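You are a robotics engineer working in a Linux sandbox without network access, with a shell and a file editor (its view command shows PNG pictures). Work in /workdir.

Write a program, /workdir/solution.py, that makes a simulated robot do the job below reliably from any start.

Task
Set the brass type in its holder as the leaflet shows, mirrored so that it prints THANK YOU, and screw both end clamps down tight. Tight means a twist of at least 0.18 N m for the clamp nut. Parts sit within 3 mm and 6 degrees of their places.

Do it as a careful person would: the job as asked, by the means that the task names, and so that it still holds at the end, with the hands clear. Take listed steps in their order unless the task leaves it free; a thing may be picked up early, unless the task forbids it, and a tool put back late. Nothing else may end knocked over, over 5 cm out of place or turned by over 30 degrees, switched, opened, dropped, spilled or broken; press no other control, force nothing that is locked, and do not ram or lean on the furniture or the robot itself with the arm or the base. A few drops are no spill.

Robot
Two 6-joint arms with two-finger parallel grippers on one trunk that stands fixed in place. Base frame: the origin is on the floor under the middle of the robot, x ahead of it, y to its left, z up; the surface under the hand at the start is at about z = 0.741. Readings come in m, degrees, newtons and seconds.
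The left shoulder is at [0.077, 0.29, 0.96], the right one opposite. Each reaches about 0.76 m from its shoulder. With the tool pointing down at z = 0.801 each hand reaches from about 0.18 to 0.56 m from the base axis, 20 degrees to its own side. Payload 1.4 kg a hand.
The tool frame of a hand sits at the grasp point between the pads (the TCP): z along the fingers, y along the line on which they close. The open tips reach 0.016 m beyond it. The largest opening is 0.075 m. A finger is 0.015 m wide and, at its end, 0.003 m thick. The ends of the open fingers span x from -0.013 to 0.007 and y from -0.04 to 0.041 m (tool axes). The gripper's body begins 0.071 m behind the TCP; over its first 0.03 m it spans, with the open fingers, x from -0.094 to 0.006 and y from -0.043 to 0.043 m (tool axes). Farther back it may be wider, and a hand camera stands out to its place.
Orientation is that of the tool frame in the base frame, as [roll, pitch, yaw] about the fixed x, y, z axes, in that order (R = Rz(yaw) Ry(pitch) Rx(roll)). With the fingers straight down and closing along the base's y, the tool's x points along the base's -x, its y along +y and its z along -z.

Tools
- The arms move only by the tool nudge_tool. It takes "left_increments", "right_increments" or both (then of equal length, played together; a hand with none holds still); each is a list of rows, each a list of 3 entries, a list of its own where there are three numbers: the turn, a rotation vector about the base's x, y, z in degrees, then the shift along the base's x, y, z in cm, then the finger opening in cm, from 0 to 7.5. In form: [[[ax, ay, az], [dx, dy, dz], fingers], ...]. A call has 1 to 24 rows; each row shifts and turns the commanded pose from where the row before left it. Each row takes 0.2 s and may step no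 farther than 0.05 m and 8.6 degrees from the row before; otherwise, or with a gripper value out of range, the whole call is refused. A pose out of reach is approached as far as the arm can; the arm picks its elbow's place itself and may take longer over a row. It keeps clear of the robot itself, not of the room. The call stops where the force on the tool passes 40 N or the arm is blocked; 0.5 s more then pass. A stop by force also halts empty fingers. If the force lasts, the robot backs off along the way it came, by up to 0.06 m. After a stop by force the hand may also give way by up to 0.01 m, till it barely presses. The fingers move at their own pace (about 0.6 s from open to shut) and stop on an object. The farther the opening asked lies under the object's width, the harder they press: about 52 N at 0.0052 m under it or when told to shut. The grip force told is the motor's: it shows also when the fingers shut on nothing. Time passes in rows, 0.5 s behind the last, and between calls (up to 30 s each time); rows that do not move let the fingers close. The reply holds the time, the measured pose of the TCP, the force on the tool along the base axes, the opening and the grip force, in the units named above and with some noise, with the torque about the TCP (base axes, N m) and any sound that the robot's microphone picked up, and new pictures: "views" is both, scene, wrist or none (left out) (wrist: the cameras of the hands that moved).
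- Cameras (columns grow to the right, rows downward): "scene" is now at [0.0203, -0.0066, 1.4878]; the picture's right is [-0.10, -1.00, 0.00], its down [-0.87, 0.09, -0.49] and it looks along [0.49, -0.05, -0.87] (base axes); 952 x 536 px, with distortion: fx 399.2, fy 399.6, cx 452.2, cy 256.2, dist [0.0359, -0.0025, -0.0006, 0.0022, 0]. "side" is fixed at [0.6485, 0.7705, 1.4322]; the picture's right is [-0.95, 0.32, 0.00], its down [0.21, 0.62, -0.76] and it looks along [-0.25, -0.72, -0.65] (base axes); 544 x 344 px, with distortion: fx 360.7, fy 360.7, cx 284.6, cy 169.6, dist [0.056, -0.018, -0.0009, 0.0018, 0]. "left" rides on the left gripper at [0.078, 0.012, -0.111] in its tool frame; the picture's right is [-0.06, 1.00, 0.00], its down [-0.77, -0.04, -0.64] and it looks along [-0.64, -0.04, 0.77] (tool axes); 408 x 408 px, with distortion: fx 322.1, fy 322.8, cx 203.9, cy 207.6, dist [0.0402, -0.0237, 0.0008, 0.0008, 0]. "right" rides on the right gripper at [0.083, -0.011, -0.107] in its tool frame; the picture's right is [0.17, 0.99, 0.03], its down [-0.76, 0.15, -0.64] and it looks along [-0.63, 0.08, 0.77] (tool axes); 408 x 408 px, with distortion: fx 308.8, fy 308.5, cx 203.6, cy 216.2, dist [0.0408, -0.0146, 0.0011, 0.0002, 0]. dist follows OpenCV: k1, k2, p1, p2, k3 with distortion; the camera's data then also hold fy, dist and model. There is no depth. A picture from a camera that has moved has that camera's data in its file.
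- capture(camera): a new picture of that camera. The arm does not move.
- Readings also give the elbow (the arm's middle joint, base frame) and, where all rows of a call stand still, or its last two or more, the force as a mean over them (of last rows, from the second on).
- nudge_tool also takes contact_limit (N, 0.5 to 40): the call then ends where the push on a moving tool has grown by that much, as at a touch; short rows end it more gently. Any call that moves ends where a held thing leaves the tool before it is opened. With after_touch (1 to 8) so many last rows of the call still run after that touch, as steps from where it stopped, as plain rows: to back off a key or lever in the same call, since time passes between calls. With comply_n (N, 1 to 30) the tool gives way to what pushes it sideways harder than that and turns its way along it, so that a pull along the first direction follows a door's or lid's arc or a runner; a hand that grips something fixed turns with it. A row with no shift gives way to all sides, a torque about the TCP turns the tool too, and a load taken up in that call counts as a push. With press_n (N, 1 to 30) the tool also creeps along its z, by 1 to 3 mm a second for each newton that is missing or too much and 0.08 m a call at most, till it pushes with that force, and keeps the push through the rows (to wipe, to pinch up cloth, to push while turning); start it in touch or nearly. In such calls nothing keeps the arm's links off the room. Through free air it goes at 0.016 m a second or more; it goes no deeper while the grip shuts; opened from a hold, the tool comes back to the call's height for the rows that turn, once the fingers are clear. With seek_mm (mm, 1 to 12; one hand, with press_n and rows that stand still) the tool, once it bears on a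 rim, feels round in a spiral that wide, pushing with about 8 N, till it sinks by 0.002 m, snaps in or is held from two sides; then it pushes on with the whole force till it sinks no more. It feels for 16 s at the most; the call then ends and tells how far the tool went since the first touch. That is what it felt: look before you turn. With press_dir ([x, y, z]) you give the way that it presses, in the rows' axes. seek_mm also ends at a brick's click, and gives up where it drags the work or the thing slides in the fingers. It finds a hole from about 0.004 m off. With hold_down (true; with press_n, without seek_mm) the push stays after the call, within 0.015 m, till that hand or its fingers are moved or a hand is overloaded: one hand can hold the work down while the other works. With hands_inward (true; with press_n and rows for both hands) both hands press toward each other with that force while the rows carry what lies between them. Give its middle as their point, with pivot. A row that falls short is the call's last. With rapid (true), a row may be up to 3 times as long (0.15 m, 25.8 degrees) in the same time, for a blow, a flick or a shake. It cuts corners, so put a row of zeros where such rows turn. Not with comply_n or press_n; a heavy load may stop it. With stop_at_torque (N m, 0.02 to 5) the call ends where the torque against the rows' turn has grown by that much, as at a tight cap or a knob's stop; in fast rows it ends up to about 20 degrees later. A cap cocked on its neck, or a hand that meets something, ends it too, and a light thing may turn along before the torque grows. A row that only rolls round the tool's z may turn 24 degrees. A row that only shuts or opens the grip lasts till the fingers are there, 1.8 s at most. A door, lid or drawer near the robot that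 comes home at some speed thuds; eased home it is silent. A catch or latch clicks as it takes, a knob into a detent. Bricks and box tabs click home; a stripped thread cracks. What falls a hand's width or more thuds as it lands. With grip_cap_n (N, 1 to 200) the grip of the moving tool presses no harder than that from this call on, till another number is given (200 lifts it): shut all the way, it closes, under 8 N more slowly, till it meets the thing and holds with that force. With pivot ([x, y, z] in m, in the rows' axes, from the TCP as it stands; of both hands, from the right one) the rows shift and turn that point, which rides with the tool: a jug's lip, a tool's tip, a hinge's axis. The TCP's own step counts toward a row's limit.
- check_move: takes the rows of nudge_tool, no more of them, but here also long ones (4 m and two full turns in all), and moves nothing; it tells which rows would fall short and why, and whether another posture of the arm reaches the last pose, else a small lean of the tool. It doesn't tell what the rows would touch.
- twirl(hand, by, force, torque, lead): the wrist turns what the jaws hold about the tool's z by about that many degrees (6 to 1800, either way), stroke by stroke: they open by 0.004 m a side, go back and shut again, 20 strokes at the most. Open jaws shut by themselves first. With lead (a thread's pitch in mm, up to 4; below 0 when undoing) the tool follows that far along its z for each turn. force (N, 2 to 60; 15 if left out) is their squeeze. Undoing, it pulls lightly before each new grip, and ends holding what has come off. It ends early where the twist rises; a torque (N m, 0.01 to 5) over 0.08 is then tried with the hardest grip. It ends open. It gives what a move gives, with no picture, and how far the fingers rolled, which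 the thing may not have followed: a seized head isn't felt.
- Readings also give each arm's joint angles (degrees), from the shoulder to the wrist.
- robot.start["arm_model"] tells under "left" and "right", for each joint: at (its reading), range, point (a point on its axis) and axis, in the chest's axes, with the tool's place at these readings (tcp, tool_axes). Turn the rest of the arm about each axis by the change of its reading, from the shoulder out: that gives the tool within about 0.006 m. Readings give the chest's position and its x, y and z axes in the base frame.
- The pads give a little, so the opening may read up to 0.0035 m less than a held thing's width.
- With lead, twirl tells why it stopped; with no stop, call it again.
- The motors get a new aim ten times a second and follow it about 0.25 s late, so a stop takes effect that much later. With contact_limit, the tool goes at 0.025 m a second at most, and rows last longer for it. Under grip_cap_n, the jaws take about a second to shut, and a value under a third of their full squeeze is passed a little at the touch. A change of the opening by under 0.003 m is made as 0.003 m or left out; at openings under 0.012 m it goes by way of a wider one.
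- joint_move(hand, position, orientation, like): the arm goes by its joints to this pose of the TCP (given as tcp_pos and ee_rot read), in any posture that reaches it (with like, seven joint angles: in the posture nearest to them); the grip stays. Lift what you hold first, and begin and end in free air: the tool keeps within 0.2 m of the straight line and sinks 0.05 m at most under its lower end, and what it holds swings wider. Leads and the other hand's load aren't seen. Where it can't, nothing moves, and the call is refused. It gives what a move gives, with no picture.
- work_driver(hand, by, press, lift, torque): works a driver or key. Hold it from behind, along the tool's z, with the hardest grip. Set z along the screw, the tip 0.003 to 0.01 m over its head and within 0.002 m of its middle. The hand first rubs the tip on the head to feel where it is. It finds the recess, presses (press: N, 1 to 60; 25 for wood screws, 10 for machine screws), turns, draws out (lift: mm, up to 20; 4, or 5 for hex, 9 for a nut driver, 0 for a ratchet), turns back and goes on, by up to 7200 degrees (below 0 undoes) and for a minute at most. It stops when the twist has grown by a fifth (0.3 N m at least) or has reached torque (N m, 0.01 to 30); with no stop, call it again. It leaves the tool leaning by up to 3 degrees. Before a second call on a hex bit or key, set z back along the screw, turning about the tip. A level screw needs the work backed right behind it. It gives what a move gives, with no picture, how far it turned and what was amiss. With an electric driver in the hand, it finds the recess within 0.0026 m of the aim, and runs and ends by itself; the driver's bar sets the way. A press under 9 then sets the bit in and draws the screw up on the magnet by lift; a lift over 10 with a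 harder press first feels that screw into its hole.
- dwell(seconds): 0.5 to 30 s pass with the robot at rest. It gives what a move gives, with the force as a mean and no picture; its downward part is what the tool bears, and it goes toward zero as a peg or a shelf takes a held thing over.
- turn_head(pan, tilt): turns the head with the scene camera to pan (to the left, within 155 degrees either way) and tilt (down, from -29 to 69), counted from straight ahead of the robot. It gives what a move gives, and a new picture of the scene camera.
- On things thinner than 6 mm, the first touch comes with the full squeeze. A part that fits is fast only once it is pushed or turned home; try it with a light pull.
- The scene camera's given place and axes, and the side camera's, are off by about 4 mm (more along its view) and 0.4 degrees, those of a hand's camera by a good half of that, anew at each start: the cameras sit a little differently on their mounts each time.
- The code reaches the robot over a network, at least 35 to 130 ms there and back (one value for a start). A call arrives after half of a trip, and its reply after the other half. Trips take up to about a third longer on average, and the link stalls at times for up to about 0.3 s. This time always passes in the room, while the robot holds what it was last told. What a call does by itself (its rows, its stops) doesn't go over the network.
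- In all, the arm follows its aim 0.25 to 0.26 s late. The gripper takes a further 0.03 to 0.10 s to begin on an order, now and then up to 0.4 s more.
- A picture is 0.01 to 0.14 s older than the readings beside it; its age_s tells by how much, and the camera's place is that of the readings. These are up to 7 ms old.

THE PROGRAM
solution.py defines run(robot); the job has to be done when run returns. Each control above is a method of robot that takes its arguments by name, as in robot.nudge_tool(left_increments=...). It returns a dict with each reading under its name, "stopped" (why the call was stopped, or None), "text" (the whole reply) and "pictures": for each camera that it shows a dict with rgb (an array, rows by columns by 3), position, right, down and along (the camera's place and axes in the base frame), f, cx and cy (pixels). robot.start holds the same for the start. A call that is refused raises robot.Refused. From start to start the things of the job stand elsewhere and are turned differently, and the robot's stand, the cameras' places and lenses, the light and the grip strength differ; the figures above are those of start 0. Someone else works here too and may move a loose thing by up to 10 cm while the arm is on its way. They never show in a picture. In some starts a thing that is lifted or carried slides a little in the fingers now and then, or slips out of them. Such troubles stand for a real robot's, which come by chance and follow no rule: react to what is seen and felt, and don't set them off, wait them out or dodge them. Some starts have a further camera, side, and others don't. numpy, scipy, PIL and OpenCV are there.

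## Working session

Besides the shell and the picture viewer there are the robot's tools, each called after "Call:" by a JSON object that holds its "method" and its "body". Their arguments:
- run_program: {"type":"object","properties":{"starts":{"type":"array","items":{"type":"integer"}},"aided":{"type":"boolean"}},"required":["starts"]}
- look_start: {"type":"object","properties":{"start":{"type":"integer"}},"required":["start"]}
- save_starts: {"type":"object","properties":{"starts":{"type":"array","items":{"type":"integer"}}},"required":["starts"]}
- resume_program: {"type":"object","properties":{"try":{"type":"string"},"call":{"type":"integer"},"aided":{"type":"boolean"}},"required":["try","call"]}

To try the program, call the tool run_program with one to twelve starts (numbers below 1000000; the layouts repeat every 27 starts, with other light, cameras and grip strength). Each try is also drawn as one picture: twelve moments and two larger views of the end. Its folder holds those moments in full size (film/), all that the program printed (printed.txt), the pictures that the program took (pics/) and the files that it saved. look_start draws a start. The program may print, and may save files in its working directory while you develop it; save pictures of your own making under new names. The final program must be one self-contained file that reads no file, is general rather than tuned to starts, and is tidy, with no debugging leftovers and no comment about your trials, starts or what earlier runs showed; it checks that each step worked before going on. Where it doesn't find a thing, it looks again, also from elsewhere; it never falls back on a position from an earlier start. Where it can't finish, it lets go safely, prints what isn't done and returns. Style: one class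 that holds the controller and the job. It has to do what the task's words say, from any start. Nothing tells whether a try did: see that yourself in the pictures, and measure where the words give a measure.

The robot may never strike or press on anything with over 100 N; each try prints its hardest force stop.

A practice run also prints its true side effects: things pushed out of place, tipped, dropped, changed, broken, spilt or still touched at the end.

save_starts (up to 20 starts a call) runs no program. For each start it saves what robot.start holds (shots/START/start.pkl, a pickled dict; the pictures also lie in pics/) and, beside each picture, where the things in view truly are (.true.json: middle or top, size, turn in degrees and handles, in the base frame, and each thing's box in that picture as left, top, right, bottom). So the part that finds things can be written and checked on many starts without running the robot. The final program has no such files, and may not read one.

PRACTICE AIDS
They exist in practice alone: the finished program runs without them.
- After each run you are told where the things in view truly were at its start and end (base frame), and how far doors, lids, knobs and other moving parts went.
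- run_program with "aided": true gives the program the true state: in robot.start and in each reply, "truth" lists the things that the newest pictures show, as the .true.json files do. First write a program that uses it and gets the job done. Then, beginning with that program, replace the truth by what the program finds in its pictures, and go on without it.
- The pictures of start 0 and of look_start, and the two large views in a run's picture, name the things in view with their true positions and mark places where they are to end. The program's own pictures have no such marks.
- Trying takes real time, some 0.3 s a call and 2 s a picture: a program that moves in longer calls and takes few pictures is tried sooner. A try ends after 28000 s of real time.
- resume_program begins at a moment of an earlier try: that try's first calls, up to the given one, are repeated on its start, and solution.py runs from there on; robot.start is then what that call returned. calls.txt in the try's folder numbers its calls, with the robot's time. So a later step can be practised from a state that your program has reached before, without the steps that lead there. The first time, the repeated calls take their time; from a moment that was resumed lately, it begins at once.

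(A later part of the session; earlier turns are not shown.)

Call:
{"method": "run_program", "body": {"starts": [0], "aided": true}}

```text
start 0: the program ran to its end; ended at 16 s after 30 calls; force stops 0; side effects: none; picture: runs/004_start0/film.png
truly, at the start (base frame, m): letter t type middle [0.441, 0.245, 0.752], turned -104.0 degrees; letter h type middle [0.341, -0.052, 0.752], turned 72.0 degrees; letter a type middle [0.357, 0.162, 0.752], turned 87.0 degrees; letter n type middle [0.454, -0.304, 0.752], turned 43.0 degrees; letter k type middle [0.259, -0.16, 0.752], turned 57.0 degrees; heart type middle [0.606, 0.135, 0.752], turned -130.0 degrees; letter y type middle [0.614, -0.141, 0.752], turned -157.0 degrees; letter o type middle [0.536, -0.016, 0.752], turned -7.0 degrees; letter u type middle [0.465, 0.355, 0.752], turned -119.0 degrees; end clamp middle [0.339, -0.099, 0.746], turned -20.0 degrees; end clamp middle [0.309, 0.184, 0.746], turned -151.0 degrees; clamp nut middle [0.578, -0.199, 0.747], turned 157.0 degrees; clamp nut middle [0.337, 0.075, 0.747], turned -122.0 degrees; proof card middle [0.741, -0.192, 0.847], turned -85.0 degrees
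truly, at the end (base frame, m): letter t type middle [0.441, 0.245, 0.752], turned -104.0 degrees; letter h type middle [0.341, -0.052, 0.752], turned 72.0 degrees; letter a type middle [0.357, 0.162, 0.752], turned 87.0 degrees; letter n type middle [0.454, -0.304, 0.752], turned 43.0 degrees; letter k type middle [0.259, -0.16, 0.752], turned 57.0 degrees; heart type middle [0.606, 0.135, 0.752], turned -130.0 degrees; letter y type middle [0.614, -0.141, 0.752], turned -157.0 degrees; letter o type middle [0.536, -0.016, 0.752], turned -7.0 degrees; letter u type middle [0.465, 0.355, 0.752], turned -119.0 degrees; end clamp middle [0.339, -0.099, 0.746], turned -20.0 degrees; end clamp middle [0.309, 0.184, 0.746], turned -151.0 degrees; clamp nut middle [0.578, -0.199, 0.747], turned 157.0 degrees; clamp nut middle [0.337, 0.075, 0.747], turned -122.0 degrees; leaflet middle [0.761, 0.238, 0.873], turned -91.0 degrees; proof card middle [0.741, -0.192, 0.847], turned -85.0 degrees
: joint 4 at its end (1 is at the shoulder); short by 0.275 m and 0.0 degrees; no clear posture reaches the last pose from here)', 'left hand would fall short': 'row 1 (row 1: joint 4 at its end (1 is at the shoulder); short by 0.275 m and 0.0 degrees; no clear posture reaches the last pose from here)', 'truth': [{'name': 'letter t type', 'centre': [0.441, 0.245, 0.752], 'size': [0.016, 0.021, 0.023], 'yaw': -104.0, 'tilt': 0, 'foot_top_z': [0.741, 0.764]}, {'name': 'letter h type', 'centre': [0.341, -0.052, 0.752], 'size': [0.017, 0.021, 0.023], 'yaw': 72.0, 'tilt': 0, 'foot_top_z': [0.741, 0.764]}, {'name': 'letter a type', 'centre': [0.357, 0.162, 0.752], 'size': [0.018, 0.021, 0.023], 'yaw': 87.0, 'tilt': 0, 'foot_top_z': [0.741, 0.764]}, {'name': 'letter n type', 'centre': [0.454,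 -0.304, 0.752], 'size': [0.018, 0.021, 0.023], 'yaw': 43.0, 'tilt': 0, 'foot_top_z': [0.741, 0.764]}, {'name': 'letter k type', 'centre': [0.259, -0.16, 0.752], 'size': [0.016, 0.021, 0.023], 'yaw': 57.0, 'tilt': 0, 'foot_top_z': [0.741, 0.764]}, {'name': 'heart type', 'centre': [0.606, 0.135, 0.752], 'size': [0.021, 0.021, 0.023], 'yaw': -130.0, 'tilt': 0, 'foot_top_z': [0.741, 0.764]}, {'name': 'letter y type', 'centre': [0.614, -0.141, 0.752], 'size': [0.018, 0.021, 0.023], 'yaw': -157.0, 'tilt': 0, 'foot_top_z': [0.741, 0.764]}, {'name': 'letter o type', 'centre': [0.536, -0.016, 0.752], 'size': [0.019, 0.021, 0.023], 'yaw': -7.0, 'tilt': 0, 'foot_top_z': [0.741, 0.764]}, {'name': 'letter u type', 'centre': [0.465, 0.355, 0.752], 'size': [0.017, 0.021, 0.023], 'yaw': -119.0, 'tilt': 0, 'foot_top_z': [0.741, 0.764]}, {'name': 'end clamp', 'centre': [0.339, -0.099, 0.746], 'size': [0.051, 0.021, 0.011], 'yaw': -20.0, 'tilt': 0, 'foot_top_z': [0.741, 0.752]}, {'name': 'end clamp', 'centre': [0.309, 0.184, 0.746], 'size': [0.051, 0.021, 0.011], 'yaw': -151.0, 'tilt': 0, 'foot_top_z': [0.741, 0.752]}, {'name': 'clamp nut', 'centre': [0.578, -0.199, 0.747], 'size': [0.026, 0.026, 0.012], 'yaw': 157.0, 'tilt': 0, 'foot_top_z': [0.741, 0.753]}, {'name': 'clamp nut', 'centre': [0.337, 0.075, 0.747], 'size': [0.026, 0.026, 0.012], 'yaw': -122.0, 'tilt': 0, 'foot_top_z': [0.741, 0.753]}, {'name': 'leaflet', 'centre': [0.761, 0.238, 0.873], 'size': [0.42, 0.193, 0.265], 'yaw': -91.0, 'tilt': 0, 'foot_top_z': [0.741, 1.006]}, {'name': 'proof card', 'centre': [0.741, -0.192, 0.847], 'size': [0.38, 0.163, 0.213], 'yaw': -85.0, 'tilt': 0, 'foot_top_z': [0.741, 0.954]}], 'pictures': {}}
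```

```bash
cd /workdir; ls runs/004_start0 runs/004_start0/pics; cut -c1-260 runs/004_start0/printed.txt | head -120; head -5 runs/004_start0/calls.txt
cat > dev/mont.py <<'E'
import sys,cv2,numpy as np
def mont(ims,cols,out='/tmp/m.png'):
    h=max(i.shape[0] for i in ims); w=max(i.shape[1] for i in ims)
    ims=[np.pad(i,((0,h-i.shape[0]),(0,w-i.shape[1]),(0,0))) for i in ims]
    while len(ims)%cols: ims.append(np.zeros_like(ims[0]))
    cv2.imwrite(out,np.vstack([np.hstack(ims[i:i+cols]) for i in range(0,len(ims),cols)]))
if __name__=='__main__':
    cols=int(sys.argv[1]); sc=float(sys.argv[2]); ims=[]
    for f in sys.argv[3:]:
        i=cv2.imread(f)
        if f.endswith('left.png') or f.endswith('right.png'): i=i[::-1,::-1].copy()
        i=cv2.resize(i,None,fx=sc,fy=sc,interpolation=cv2.INTER_CUBIC if sc>1 else cv2.INTER_AREA)
        cv2.putText(i,f.split('/')[-1][:-4],(3,14),0,0.5,(255,0,255),1)
        ims.append(i)
    mont(ims,cols)
E
```

```text
runs/004_start0:
calls.txt
film
film.png
pics
printed.txt
solution.py

runs/004_start0/pics:
000_left.json
000_left.png
000_right.json
000_right.png
000_scene.json
000_scene.png
000_side.json
000_side.png
003_scene.json
003_scene.png
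005_left.json
005_left.png
007_left.json
007_left.png
009_left.json
009_left.png
011_left.json
011_left.png
014_left.json
014_left.png
016_left.json
016_left.png
018_left.json
018_left.png
020_left.json
020_left.png
022_left.json
022_left.png
024_left.json
024_left.png
027_left.json
027_left.png
029_left.json
029_left.png
right [0.25, -0.45, 1.0] [180.   0. 160.] -> [0.2531, -0.4536, 0.9989] [-179.2, 0.0, 160.0] [-35.3, 3.5, 0.0, 96.7, 79.6, 90.7, -15.3] 1.4 None
t: 1.4
left_tcp_pos: [0.3063, 0.1302, 0.9661]
left_ee_rot: [-179.3, 0.0, 179.9]
left_force: [-1.0, -0.1, 0.1]
left_wrist_torque: [0.0, 0.02, -0.01]
left_width: 0.075
left_finger_force: 0.0
left_joint angles: [30.0, 13.8, 0.0, 92.3, 73.6, 89.4, 29.9]
left_elbow: [0.132, 0.2581, 1.2159]
right_tcp_pos: [0.2531, -0.4536, 0.9989]
right_ee_rot: [-179.2, 0.0, 160.0]
right_force: [3.6, -2.0, 2.1]
right_wrist_torque: [-0.09, 0.03, -0.05]
right_width: 0.075
right_finger_force: 0.0
right_joint angles: [-35.3, 3.5, 0.0, 96.7, 79.6, 90.7, -15.3]
right_elbow: [0.0891, -0.3209, 1.224]
chest position: [-0.0001, -0.0001, 0.96]
chest axes: [[1.0, -0.0001, 0.0], [0.0001, 1.0, 0.0], [0.0, 0.0, 1.0]]
head pan, tilt: [-5.7, 60.6]
left [0.25, 0.45, 1.0] [-180.    0. -160.] -> [0.2528, 0.4531, 0.999] [179.2, 0.2, -160.1] [-35.2, 3.2, 0.0, 96.9, 79.4, 90.7, -15.3] 2.8 None
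taken dict_keys(['stopped', 'text', 'taken', 'truth', 'pictures'])
left [0.62, 0.28, 0.98] [180.  45. 180.] -> [0.6181, 0.2744, 0.9838] [179.8, 45.5, 178.9] [3.0, 33.6, 0.0, 69.4, 31.6, 91.5, 1.3] 4.1 None
left [0.62, 0.17, 0.98] [180.  45. 180.] -> [0.6178, 0.1649, 0.9842] [-179.5, 45.6, 179.3] [15.8, 38.7, 0.0, 60.9, 35.8, 100.2, 10.6] 5.0 None
left [0.62, 0.06, 0.98] [180.  45. 180.] -> [0.6187, 0.06, 0.9791] [-179.9, 44.7, 179.4] [26.8, 56.9, 0.0, 28.6, 52.9, 108.0, 19.3] 6.2 None
left [0.6, 0.28, 0.88] [180.  45. 180.] -> [0.6039, 0.2799, 0.8779] [179.7, 44.7, -179.8] [2.7, 35.5, 0.0, 90.4, 9.4, 92.4, 2.1] 7.7 None
left [0.6, 0.17, 0.88] [180.  45. 180.] -> [0.6001, 0.1646, 0.8878] [-179.2, 46.0, 179.5] [16.4, 37.2, 0.0, 85.8, 12.0, 100.6, 11.2] 8.7 None
left [0.6, 0.06, 0.88] [180.  45. 180.] -> [0.5984, 0.0567, 0.8864] [-179.2, 45.5, 179.7] [28.1, 47.3, 0.0, 67.9, 22.6, 108.7, 20.2] 9.7 None
left [0.45, 0.12, 0.85] [180.   0. 180.] -> [0.447, 0.1212, 0.85] [179.3, -0.2, 179.4] [22.8, 49.2, 0.0, 64.3, 66.9, 90.5, 22.2] 10.7 None
left [0.45, 0.04, 0.85] [180.   0. 180.] -> [0.4493, 0.042, 0.8513] [179.7, 0.3, 179.7] [30.9, 61.5, 0.0, 40.9, 77.5, 90.4, 30.7] 11.8 None
refused it found no way there; nothing moved
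left [0.45, 0.12, 0.8] [180.   0. 180.] -> [0.4513, 0.1194, 0.7965] [179.4, 0.0, -179.8] [22.7, 53.8, 0.0, 68.3, 58.2, 90.6, 22.9] 13.0 None
left [0.45, 0.04, 0.8] [180.   0. 180.] -> [0.4531, 0.0403, 0.8047] [-179.9, 1.1, 179.8] [30.9, 62.7, 0.0, 49.0, 67.2, 90.4, 30.7] 14.0 None
refused it found no way there; nothing moved
t: 15.0
left_tcp_pos: [0.4479, 0.0436, 0.815]
left_ee_rot: [179.3, -0.4, 179.8]
left_force: [-9.1, 5.8, -1.2]
left_wrist_torque: [-0.02, -0.04, 0.02]
left_width: 0.075
left_finger_force: 0.1
left_joint angles: [30.8, 62.6, 0.0, 47.3, 70.9, 90.4, 30.6]
left_elbow: [0.278, 0.1698, 1.0821]
right_tcp_pos: [0.2529, -0.4533, 0.9989]
right_ee_rot: [-179.3, -0.1, 160.0]
right_force: [3.1, -1.8, 0.8]
right_wrist_torque: [-0.11, 0.01, -0.07]
right_width: 0.075
right_finger_force: 0.1
right_joint angles: [-35.3, 3.5, 0.0, 96.7, 79.7, 90.7, -15.3]
right_elbow: [0.0899, -0.3211, 1.2239]
left joints allow a turn about the tool's z of: [150.0, -80.0]
chest position: [-0.0001, -0.0001, 0.96]
chest axes: [[1.0, 0.0, 0.0], [0.0, 1.0, 0.0], [0.0, 0.0, 1.0]]
head pan, tilt: [-5.7, 60.6]
t: 15.8
left_tcp_pos: [0.4484, 0.0423, 0.8165]
left_ee_rot: [179.5, -0.1, 179.7]
left_force: [-2.2, 1.7, -0.9]
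left_mean force: [-4.11, 2.45, -1.19]
left_wrist_torque: [0.05, -0.09, -0.05]
left_width: 0.075
left_finger_force: 0.0
left_joint angles: [31.0, 62.5, 0.0, 46.9, 70.9, 90.4, 30.6]
left_elbow: [0.2778, 0.1689, 1.0821]
right_tcp_pos: [0.2529, -0.4533, 0.9989]
right_ee_rot: [-179.3, -0.1, 160.0]
right_force: [3.4, -1.7, 2.0]
right_mean force: [3.03, -1.54, 1.28]
right_wrist_torque: [-0.1, -0.01, -0.02]
right_width: 0.075
right_finger_force: 0.0
right_joint angles: [-35.3, 3.5, 0.0, 96.7, 79.7, 90.7, -15.3]
right_elbow: [0.0899, -0.3211, 1.2239]
left joints allow a turn about the tool's z of: [150.0, -80.0]
chest position: [-0.0001, -0.0001, 0.96]
chest axes: [[1.0, 0.0, 0.0], [0.0, 1.0, 0.0], [0.0, 0.0, 1.0]]
head pan, tilt: [-5.7, 60.6]
{'stopped': None, 'text': 'left hand would fall short: row 1 (row 1: joint 4 at its end (1 is at the shoulder); short by 0.275 m and 0.0 degrees; no clear posture reaches the last pose from here)', 'left hand would fall short': 'row 1 (row 1: joint 4 at its en
1 1.4 s joint_move
2 2.8 s joint_move
3 2.9 s capture
4 4.1 s joint_move
5 4.1 s capture
```

```bash
cd /workdir; P=runs/004_start0/pics; python3 dev/mont.py 3 1.5 $P/005_left.png $P/007_left.png $P/009_left.png $P/011_left.png $P/014_left.png $P/016_left.png; cp /tmp/m.png /tmp/m1.png;  python3 dev/mont.py 2 2 $P/018_left.png $P/020_left.png $P/024_left.png $P/027_left.png
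```

```text
(no output)
```

View /tmp/m1.png

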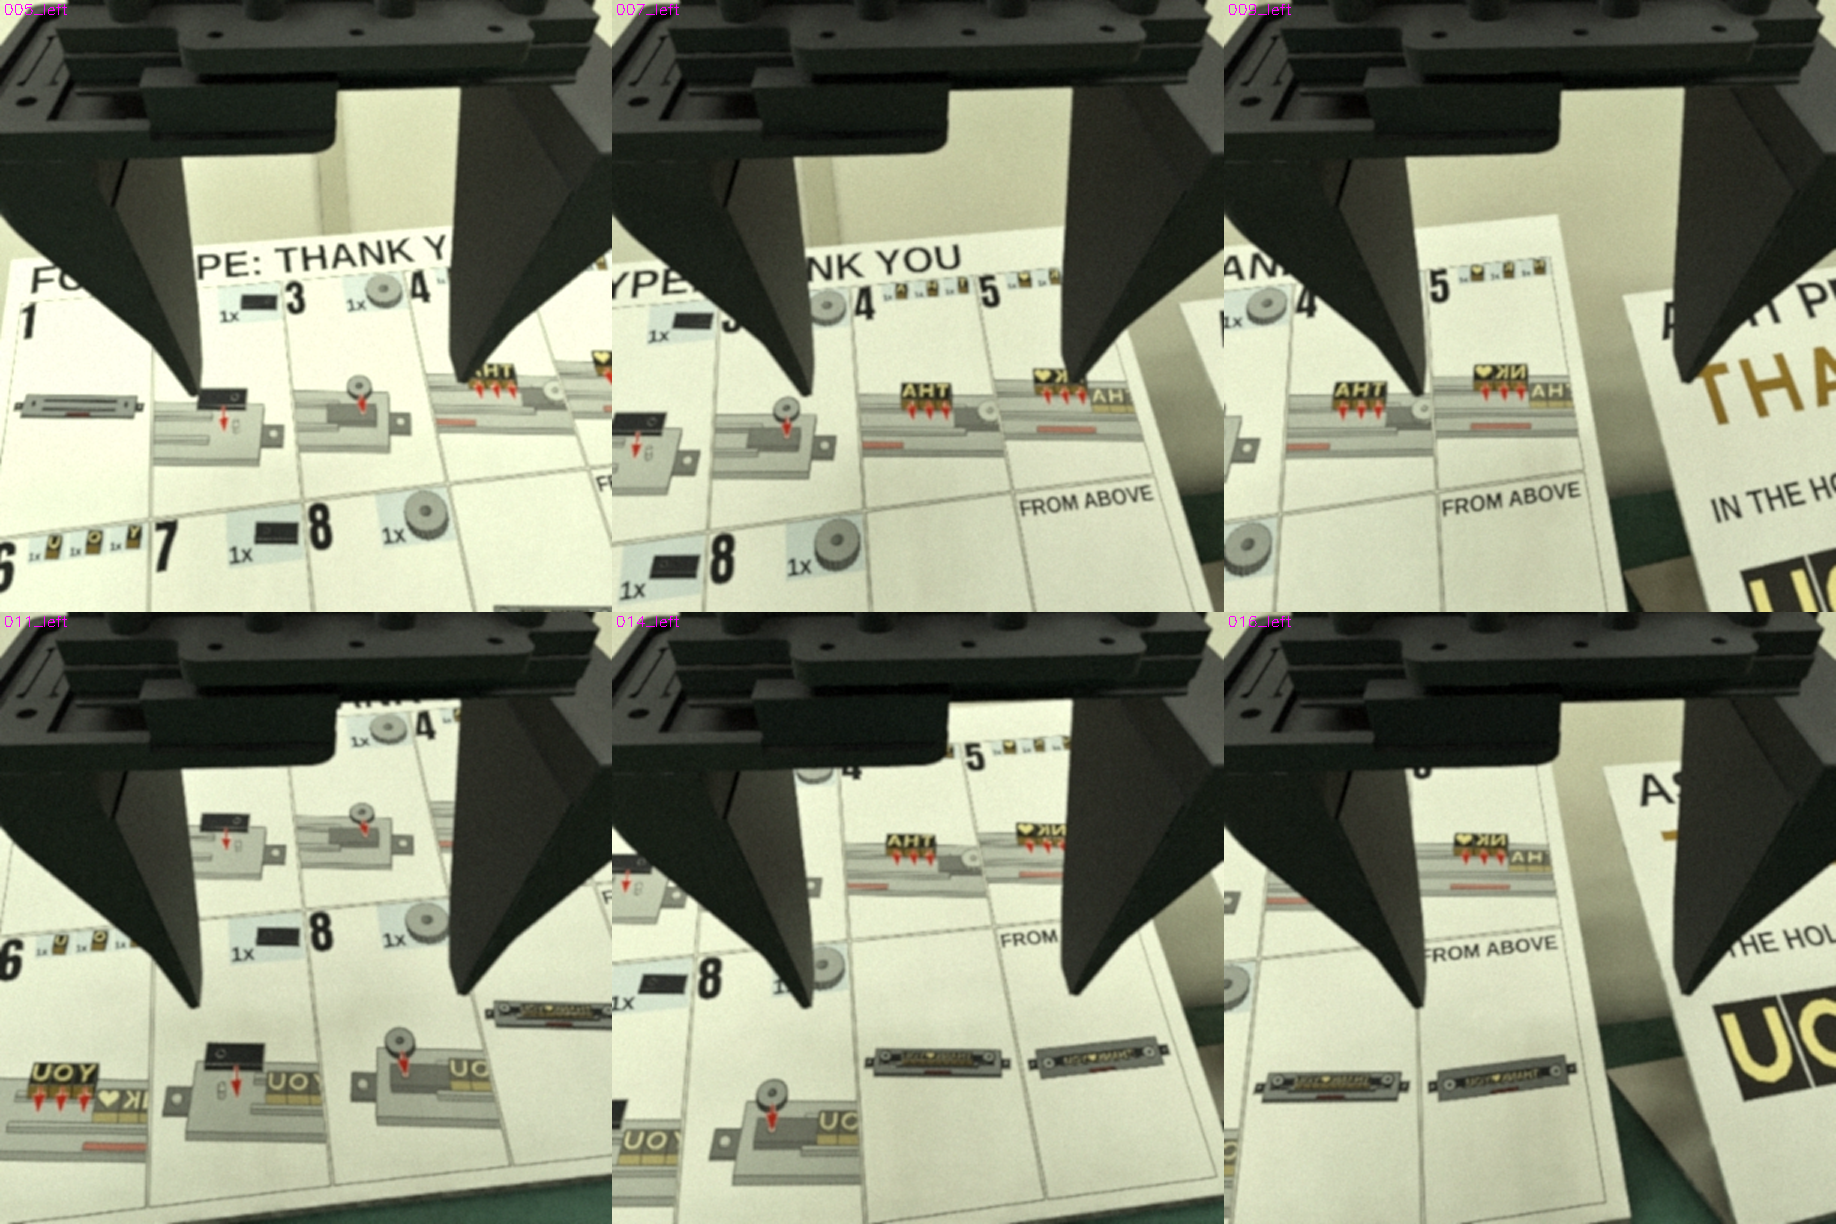

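View /tmp/m.png

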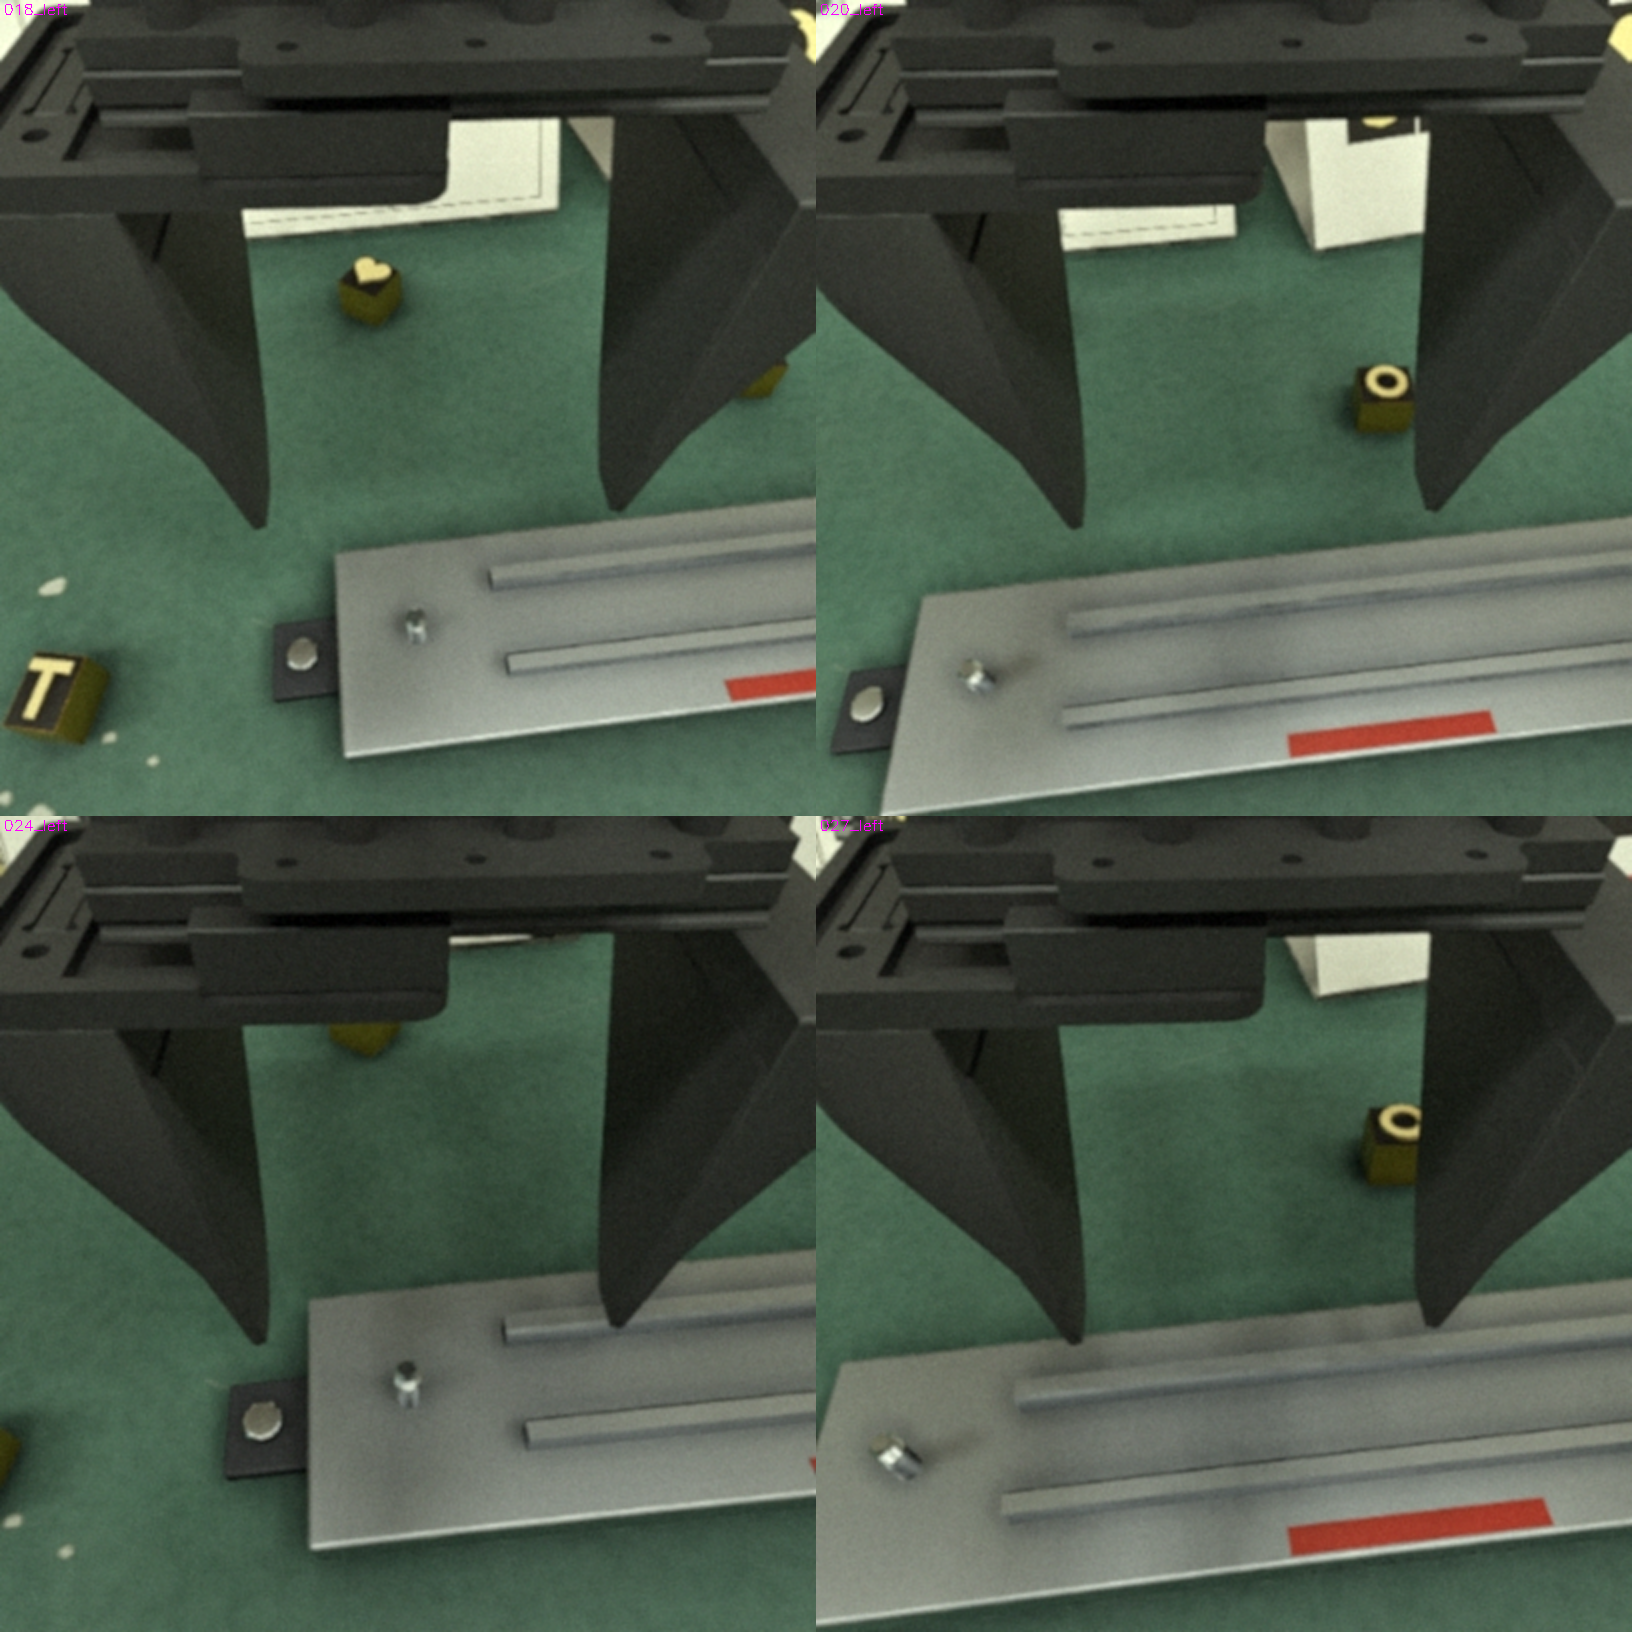

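```bash
cd /workdir; cat > dev/lib.py <<'E'
import json,glob,pickle,cv2,numpy as np
from scipy.spatial.transform import Rotation as Rot
np.set_printoptions(precision=4,suppress=True,linewidth=160)
class Cam:
    def __init__(s,d,rgb=None):
        s.p=np.array(d['position'],float)
        s.R=Rot.from_matrix(np.array([d['right'],d['down'],d['along']]).T).as_matrix()
        s.K=np.array([[d['f'],0,d['cx']],[0,d.get('fy',d['f']),d['cy']],[0,0,1.]])
        s.dist=np.array(d.get('dist',np.zeros(5)),float)
        s.rgb=d.get('rgb',rgb)
    def pix(s,c):
        x,y=c[...,0]/c[...,2],c[...,1]/c[...,2]; k1,k2,p1,p2,k3=s.dist
        r=x*x+y*y; g=1+r*(k1+r*(k2+r*k3))
        return np.stack([s.K[0,0]*(x*g+2*p1*x*y+p2*(r+2*x*x))+s.K[0,2], s.K[1,1]*(y*g+p1*(r+2*y*y)+2*p2*x*y)+s.K[1,2]],-1)
    def proj(s,P): return s.pix((np.asarray(P,float)-s.p)@s.R)
    def ray(s,uv):
        uv=np.asarray(uv,float); n=cv2.undistortPoints(uv.reshape(-1,1,2),s.K,s.dist).reshape(uv.shape)
        return np.concatenate([n,np.ones(uv.shape[:-1]+(1,))],-1)@s.R.T
    def onz(s,uv,z):
        r=s.ray(uv); return s.p+r*((z-s.p[2])/r[...,2:3])
def loadcam(path):
    return Cam(json.load(open(path[:-4]+'.json')),cv2.imread(path)[:,:,::-1].copy())
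def truth(s):
    th={}
    for f in glob.glob(f'/workdir/shots/{s}/pics/*.true.json'):
        for t in json.load(open(f))['things']: th[(t['name'],tuple(t['centre']))]=t
    return list(th.values())
E
python3 - <<'E'
import sys; sys.path.insert(0,'dev')
from lib import *
for s in range(27):
    st=pickle.load(open(f'shots/{s}/start.pkl','rb')); T=truth(s); z=min(t['foot_top_z'][0] for t in T)
    out=''
    for c in ('scene','side'):
        if c not in st['pictures']: out+=' noside'; continue
        cam=Cam(st['pictures'][c]); im=cam.rgb.astype(float)
        m=(im[...,0]>1.5*im[...,1]+5)&(im[...,0]>1.4*im[...,2])&(im[...,1]<1.3*im[...,2]+10)
        v,u=np.nonzero(m); P=cam.onz(np.c_[u,v],z+.007)
        P=P[(P[:,0]>.3)&(P[:,0]<.6)&(abs(P[:,1])<.25)]
        if len(P)>10:
            md=np.median(P,0); P=P[np.linalg.norm(P-md,axis=1)<.04]
            c0=P.mean(0); w,V=np.linalg.eigh(np.cov(P[:,:2].T)); a=V[:,1]*np.sign(V[1,1]); yaw=np.degrees(np.arctan2(-a[0],a[1]))
            n=np.array([a[1],-a[0]]); ctr=c0[:2]+n*.025
            L=ctr+a*.115; R=ctr-a*.115
            d=lambda p:(np.hypot(*(p-[.06,.3])),np.hypot(*(p-[.06,-.3])))
            out+=f' | {ctr.round(3)} yaw {yaw:5.1f} len {np.sqrt(12*w[1]):.3f} L {min(d(L)):.3f} C {min(d(ctr)):.3f} R {min(d(R)):.3f}'
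    far=max(min(np.hypot(t['centre'][0]-.06,abs(t['centre'][1])-.3),9) for t in T if t['size'][0]<.1)
    print(s,out,f'far {far:.3f}', max(t['tilt'] for t in T))
E
```

```text
0  | [0.444 0.012] yaw  -1.2 len 0.059 L 0.423 C 0.480 R 0.429 | [0.438 0.008] yaw  -1.0 len 0.050 L 0.419 C 0.477 R 0.423 far 0.576 0
1  | [0.494 0.087] yaw  -6.2 len 0.060 L 0.457 C 0.483 R 0.502 | [0.484 0.097] yaw  -5.3 len 0.042 L 0.444 C 0.470 R 0.501 far 0.599 0
2  | [ 0.479 -0.034] yaw  -1.1 len 0.059 L 0.475 C 0.496 R 0.443 | [ 0.489 -0.043] yaw  -0.4 len 0.056 L 0.486 C 0.500 R 0.451 far 0.580 0
3  | [0.443 0.096] yaw   5.3 len 0.056 L 0.383 C 0.434 R 0.484 far 0.644 0
4  | [0.484 0.053] yaw   2.6 len 0.058 L 0.439 C 0.490 R 0.491 | [0.48  0.057] yaw   3.1 len 0.059 L 0.433 C 0.485 R 0.490 far 0.652 0
5  | [0.479 0.114] yaw  -2.4 len 0.058 L 0.430 C 0.459 R 0.511 | [0.475 0.098] yaw  -1.7 len 0.055 L 0.428 C 0.462 R 0.500 far 0.613 0
6  | [0.53 0.13] yaw   0.6 len 0.059 L 0.472 C 0.499 R 0.550 | [0.526 0.117] yaw   2.0 len 0.048 L 0.467 C 0.500 R 0.556 far 0.669 0
7  | [0.555 0.074] yaw   3.6 len 0.056 L 0.500 C 0.544 R 0.565 far 0.687 0
8  | [0.481 0.002] yaw  -1.7 len 0.058 L 0.462 C 0.516 R 0.458 far 0.694 0
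9  | [0.512 0.07 ] yaw  -5.7 len 0.057 L 0.478 C 0.507 R 0.510 | [0.509 0.068] yaw  -5.3 len 0.055 L 0.475 C 0.506 R 0.506 far 0.616 0
10  | [ 0.609 -0.206] yaw   6.5 len 0.042 L 0.575 C 0.557 R 0.562 | [0.442 0.07 ] yaw   6.7 len 0.057 L 0.386 C 0.446 R 0.471 far 0.595 0
11  | [ 0.557 -0.069] yaw   4.4 len 0.059 L 0.551 C 0.548 R 0.519 | [ 0.544 -0.057] yaw   3.4 len 0.057 L 0.535 C 0.541 R 0.507 far 0.659 0
12  | [0.549 0.021] yaw  -6.8 len 0.058 L 0.529 C 0.563 R 0.518 far 0.704 0
13  | [0.449 0.051] yaw  -3.4 len 0.060 L 0.418 C 0.462 R 0.449 | [0.449 0.03 ] yaw  -4.2 len 0.058 L 0.427 C 0.474 R 0.438 far 0.593 0
14  | [0.461 0.061] yaw  -2.7 len 0.059 L 0.425 C 0.467 R 0.465 | [0.455 0.063] yaw  -1.6 len 0.054 L 0.417 C 0.461 R 0.464 far 0.580 0
15  | [0.452 0.034] yaw   4.2 len 0.059 L 0.412 C 0.474 R 0.457 far 0.589 0
16  | [ 0.462 -0.016] yaw  -2.4 len 0.060 L 0.454 C 0.493 R 0.432 | [ 0.453 -0.012] yaw  -1.6 len 0.056 L 0.442 C 0.487 R 0.426 far 0.542 0
17  | [0.521 0.061] yaw   0.2 len 0.060 L 0.477 C 0.519 R 0.523 | [0.526 0.048] yaw   0.9 len 0.055 L 0.484 C 0.530 R 0.522 far 0.657 0
18  | [0.471 0.004] yaw  -1.8 len 0.064 L 0.453 C 0.507 R 0.449 far 0.646 0
19  | [0.499 0.164] yaw   0.7 len 0.036 L 0.438 C 0.460 R 0.507 | [0.505 0.157] yaw   0.7 len 0.050 L 0.445 C 0.468 R 0.516 far 0.623 0
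20  | [0.459 0.09 ] yaw   5.5 len 0.058 L 0.400 C 0.451 R 0.494 | [0.45  0.074] yaw   5.2 len 0.041 L 0.396 C 0.451 R 0.477 far 0.580 0
21  | [0.488 0.061] yaw  -0.1 len 0.061 L 0.446 C 0.491 R 0.493 far 0.634 0
22  | [0.491 0.06 ] yaw  -4.5 len 0.059 L 0.458 C 0.493 R 0.488 far 0.581 0
23  | [0.475 0.053] yaw   2.5 len 0.058 L 0.431 C 0.483 R 0.483 far 0.601 0
24  | [0.47  0.064] yaw  -6.7 len 0.058 L 0.441 C 0.473 R 0.469 | [0.461 0.056] yaw  -6.1 len 0.057 L 0.433 C 0.469 R 0.458 far 0.601 0
25  | [0.457 0.089] yaw   4.7 len 0.058 L 0.399 C 0.449 R 0.490 | [0.453 0.099] yaw   6.1 len 0.055 L 0.391 C 0.442 R 0.495 far 0.587 0
26  | [0.454 0.01 ] yaw   3.8 len 0.059 L 0.424 C 0.489 R 0.447 | [0.452 0.008] yaw   3.6 len 0.059 L 0.424 C 0.489 R 0.443 far 0.590 0
```

```bash
cd /workdir; cat > dev/exp_head.py <<'E'
import numpy as np, pickle
from scipy.spatial.transform import Rotation as Rot
def rpy(R): return Rot.from_matrix(R).as_euler('xyz',degrees=True).tolist()
DOWN=np.diag([-1.,1,-1])
def ori(yaw,pitch=0,roll=0): return Rot.from_euler('z',yaw,degrees=True).as_matrix()@Rot.from_euler('y',-pitch,degrees=True).as_matrix()@Rot.from_euler('x',roll,degrees=True).as_matrix()@DOWN
class X:
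    def __init__(s,robot):
        s.r=robot; s.log=[]; s.cmd={}; s.w={'left':7.5,'right':7.5}; s.n=0
        s.rec('start',{},robot.start)
    def rec(s,name,kw,r,tag=None):
        d={k:v for k,v in r.items() if k!='pictures'}
        d['pictures']={c:{k:v for k,v in p.items() if k!='rgb'} for c,p in r['pictures'].items()}
        s.log.append(dict(n=s.n,name=name,kw=kw,r=d,cmd={h:(p.copy(),R.copy()) for h,(p,R) in s.cmd.items()},tag=tag))
    def call(s,name,tag=None,**kw):
        s.n+=1
        r=getattr(s.r,name)(**kw); s.rec(name,kw,r,tag); return r
    def jm(s,h,p,R,tag=None):
        old=s.cmd.get(h); s.cmd[h]=(np.array(p,float),R)
        try: return s.call('joint_move',tag,hand=h,position=list(map(float,p)),orientation=rpy(R))
        except s.r.Refused as e:
            s.cmd[h]=old; print('refused',h,p); return None
    def go(s,h,p,R=None,w=None,step=.03,still=0,tag=None,**kw):
        p0,R0=s.cmd[h]; p=np.array(p,float); R=R0 if R is None else R
        if w is not None: s.w[h]=w
        rv=Rot.from_matrix(R@R0.T).as_rotvec(degrees=True); d=p-p0
        n=max(1,int(np.ceil(max(np.linalg.norm(d)/step,np.linalg.norm(rv)/8))))
        rows=[[(rv/n).tolist(),(d*100/n).tolist(),s.w[h]]]*n+[[[0,0,0],[0,0,0],s.w[h]]]*still
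        s.cmd[h]=(p,R)
        while len(rows)>24:
            s.call('nudge_tool','via',**{h+'_increments':rows[:24]}); rows=rows[24:]
        return s.call('nudge_tool',tag,**{h+'_increments':rows},**kw)
    def save(s): pickle.dump(s.log,open('log.pkl','wb'))
E
cat dev/exp_head.py > solution.py; cat >> solution.py <<'E'
def run(robot):
    x=X(robot)
    x.jm('right',[0.25,-0.45,1.0],ori(-20)); x.jm('left',[0.25,0.45,1.0],ori(20))
    x.call('turn_head',pan=0,tilt=58)
    p=np.array([.42,.08,.84]); x.jm('left',p,ori(-90))
    for ax in range(3):
        for d in [1]*12+[-1]*24+[1]*12:
            p=p+np.eye(3)[ax]*d*.0015
            x.go('left',p,tag=f'step{ax}')
        x.go('left',p,still=4,tag='still'); x.call('dwell','dwell',seconds=3)
    for h,sg in (('left',1),('right',-1)):
        for (px,py,pz,yaw,pit,rol) in [(.44,.08,.84,-90,0,0),(.44,.02,.82,-90,0,0),(.44,-.04,.82,-90,20,0),(.44,.10,.80,-90,0,0),(.46,.06,.86,-60,0,0),(.46,.06,.86,-30,0,0),(.46,.06,.86,0,0,0),(.46,.10,.86,30,0,0),(.46,.12,.86,60,0,0),(.46,.08,.86,85,0,0),
            (.42,.08,.82,0,20,0),(.42,.08,.82,-30,45,0),(.44,.08,.84,-90,0,15),(.44,.08,.84,-90,0,-15),(.44,.08,.84,-90,0,0),(.44,.08,.90,-90,0,0),(.44,.08,.84,-90,0,0),(.42,.08,.84,-90,0,0),(.44,.08,.84,-90,0,0),(.46,.08,.84,-90,0,0),(.44,.08,.84,-90,0,0),(.44,.06,.84,-90,0,0),(.44,.08,.84,-90,0,0),(.44,.10,.84,-90,0,0),(.44,.08,.84,-90,0,0),(.44,.08,.82,-90,0,0),(.44,.08,.84,-90,0,0)]:
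            if h not in x.cmd or abs(x.cmd[h][0][1])>.4: x.jm(h,[px,sg*py,pz+.05],ori(sg*yaw,pit,sg*rol))
            x.go(h,[px,sg*py,pz],ori(sg*yaw,pit,sg*rol),still=1,views='wrist',tag='pic')
        x.go(h,[.44,sg*.08,.92])
        x.jm(h,[0.25,sg*0.45,1.0],ori(sg*20))
        for w in (7.5,5,4,3,2.1,0): x.go(h,x.cmd[h][0],w=w,still=4,views='wrist',tag='finger')
    x.save()
E
```

```text
(no output)
```

Call:
{"method": "run_program", "body": {"starts": [0,2], "aided": true}}

```text
start 0: the program ran to its end; ended at 231 s after 225 calls; force stops 0; side effects: none; picture: runs/005_start0/film.png
truly, at the start (base frame, m): letter t type middle [0.441, 0.245, 0.752], turned -104.0 degrees; letter h type middle [0.341, -0.052, 0.752], turned 72.0 degrees; letter a type middle [0.357, 0.162, 0.752], turned 87.0 degrees; letter n type middle [0.454, -0.304, 0.752], turned 43.0 degrees; letter k type middle [0.259, -0.16, 0.752], turned 57.0 degrees; heart type middle [0.606, 0.135, 0.752], turned -130.0 degrees; letter y type middle [0.614, -0.141, 0.752], turned -157.0 degrees; letter o type middle [0.536, -0.016, 0.752], turned -7.0 degrees; letter u type middle [0.465, 0.355, 0.752], turned -119.0 degrees; end clamp middle [0.339, -0.099, 0.746], turned -20.0 degrees; end clamp middle [0.309, 0.184, 0.746], turned -151.0 degrees; clamp nut middle [0.578, -0.199, 0.747], turned 157.0 degrees; clamp nut middle [0.337, 0.075, 0.747], turned -122.0 degrees; proof card middle [0.741, -0.192, 0.847], turned -85.0 degrees
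truly, at the end (base frame, m): letter t type middle [0.441, 0.245, 0.752], turned -104.0 degrees; letter h type middle [0.341, -0.052, 0.752], turned 72.0 degrees; letter a type middle [0.357, 0.162, 0.752], turned 87.0 degrees; letter n type middle [0.454, -0.304, 0.752], turned 43.0 degrees; letter k type middle [0.259, -0.16, 0.752], turned 57.0 degrees; heart type middle [0.606, 0.135, 0.752], turned -130.0 degrees; letter y type middle [0.614, -0.141, 0.752], turned -157.0 degrees; letter o type middle [0.536, -0.016, 0.752], turned -7.0 degrees; letter u type middle [0.465, 0.355, 0.752], turned -119.0 degrees; end clamp middle [0.339, -0.099, 0.746], turned -20.0 degrees; end clamp middle [0.309, 0.184, 0.746], turned -151.0 degrees; clamp nut middle [0.578, -0.199, 0.747], turned 157.0 degrees; clamp nut middle [0.337, 0.075, 0.747], turned -122.0 degrees

start 2: the program ran to its end; ended at 234 s after 225 calls; force stops 0; side effects: none; picture: runs/005_start2/film.png
truly, at the start (base frame, m): letter t type middle [0.328, -0.044, 0.753], turned 154.0 degrees; letter h type middle [0.581, 0.067, 0.753], turned 82.0 degrees; letter a type middle [0.425, -0.025, 0.753], turned -116.0 degrees; letter n type middle [0.61, -0.333, 0.753], turned -32.0 degrees; letter k type middle [0.437, -0.252, 0.753], turned -79.0 degrees; heart type middle [0.556, -0.146, 0.753], turned 53.0 degrees; letter y type middle [0.403, 0.05, 0.753], turned -108.0 degrees; letter o type middle [0.335, 0.004, 0.753], turned 135.0 degrees; letter u type middle [0.625, -0.171, 0.753], turned 36.0 degrees; end clamp middle [0.348, -0.296, 0.747], turned 103.0 degrees; end clamp middle [0.505, 0.29, 0.747], turned 108.0 degrees; clamp nut middle [0.607, -0.396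, 0.747], turned 67.0 degrees; clamp nut middle [0.529, -0.283, 0.747], turned -168.0 degrees
truly, at the end (base frame, m): letter t type middle [0.328, -0.044, 0.753], turned 154.0 degrees; letter h type middle [0.581, 0.067, 0.753], turned 82.0 degrees; letter a type middle [0.425, -0.025, 0.753], turned -116.0 degrees; letter n type middle [0.61, -0.333, 0.753], turned -32.0 degrees; letter k type middle [0.437, -0.252, 0.753], turned -79.0 degrees; heart type middle [0.556, -0.146, 0.753], turned 53.0 degrees; letter y type middle [0.403, 0.05, 0.753], turned -108.0 degrees; letter o type middle [0.335, 0.004, 0.753], turned 135.0 degrees; letter u type middle [0.625, -0.171, 0.753], turned 36.0 degrees; end clamp middle [0.348, -0.296, 0.747], turned 103.0 degrees; end clamp middle [0.505, 0.29, 0.747], turned 108.0 degrees; clamp nut middle [0.607, -0.396, 0.747], turned 67.0 degrees; clamp nut middle [0.529, -0.283, 0.747], turned -168.0 degrees
```

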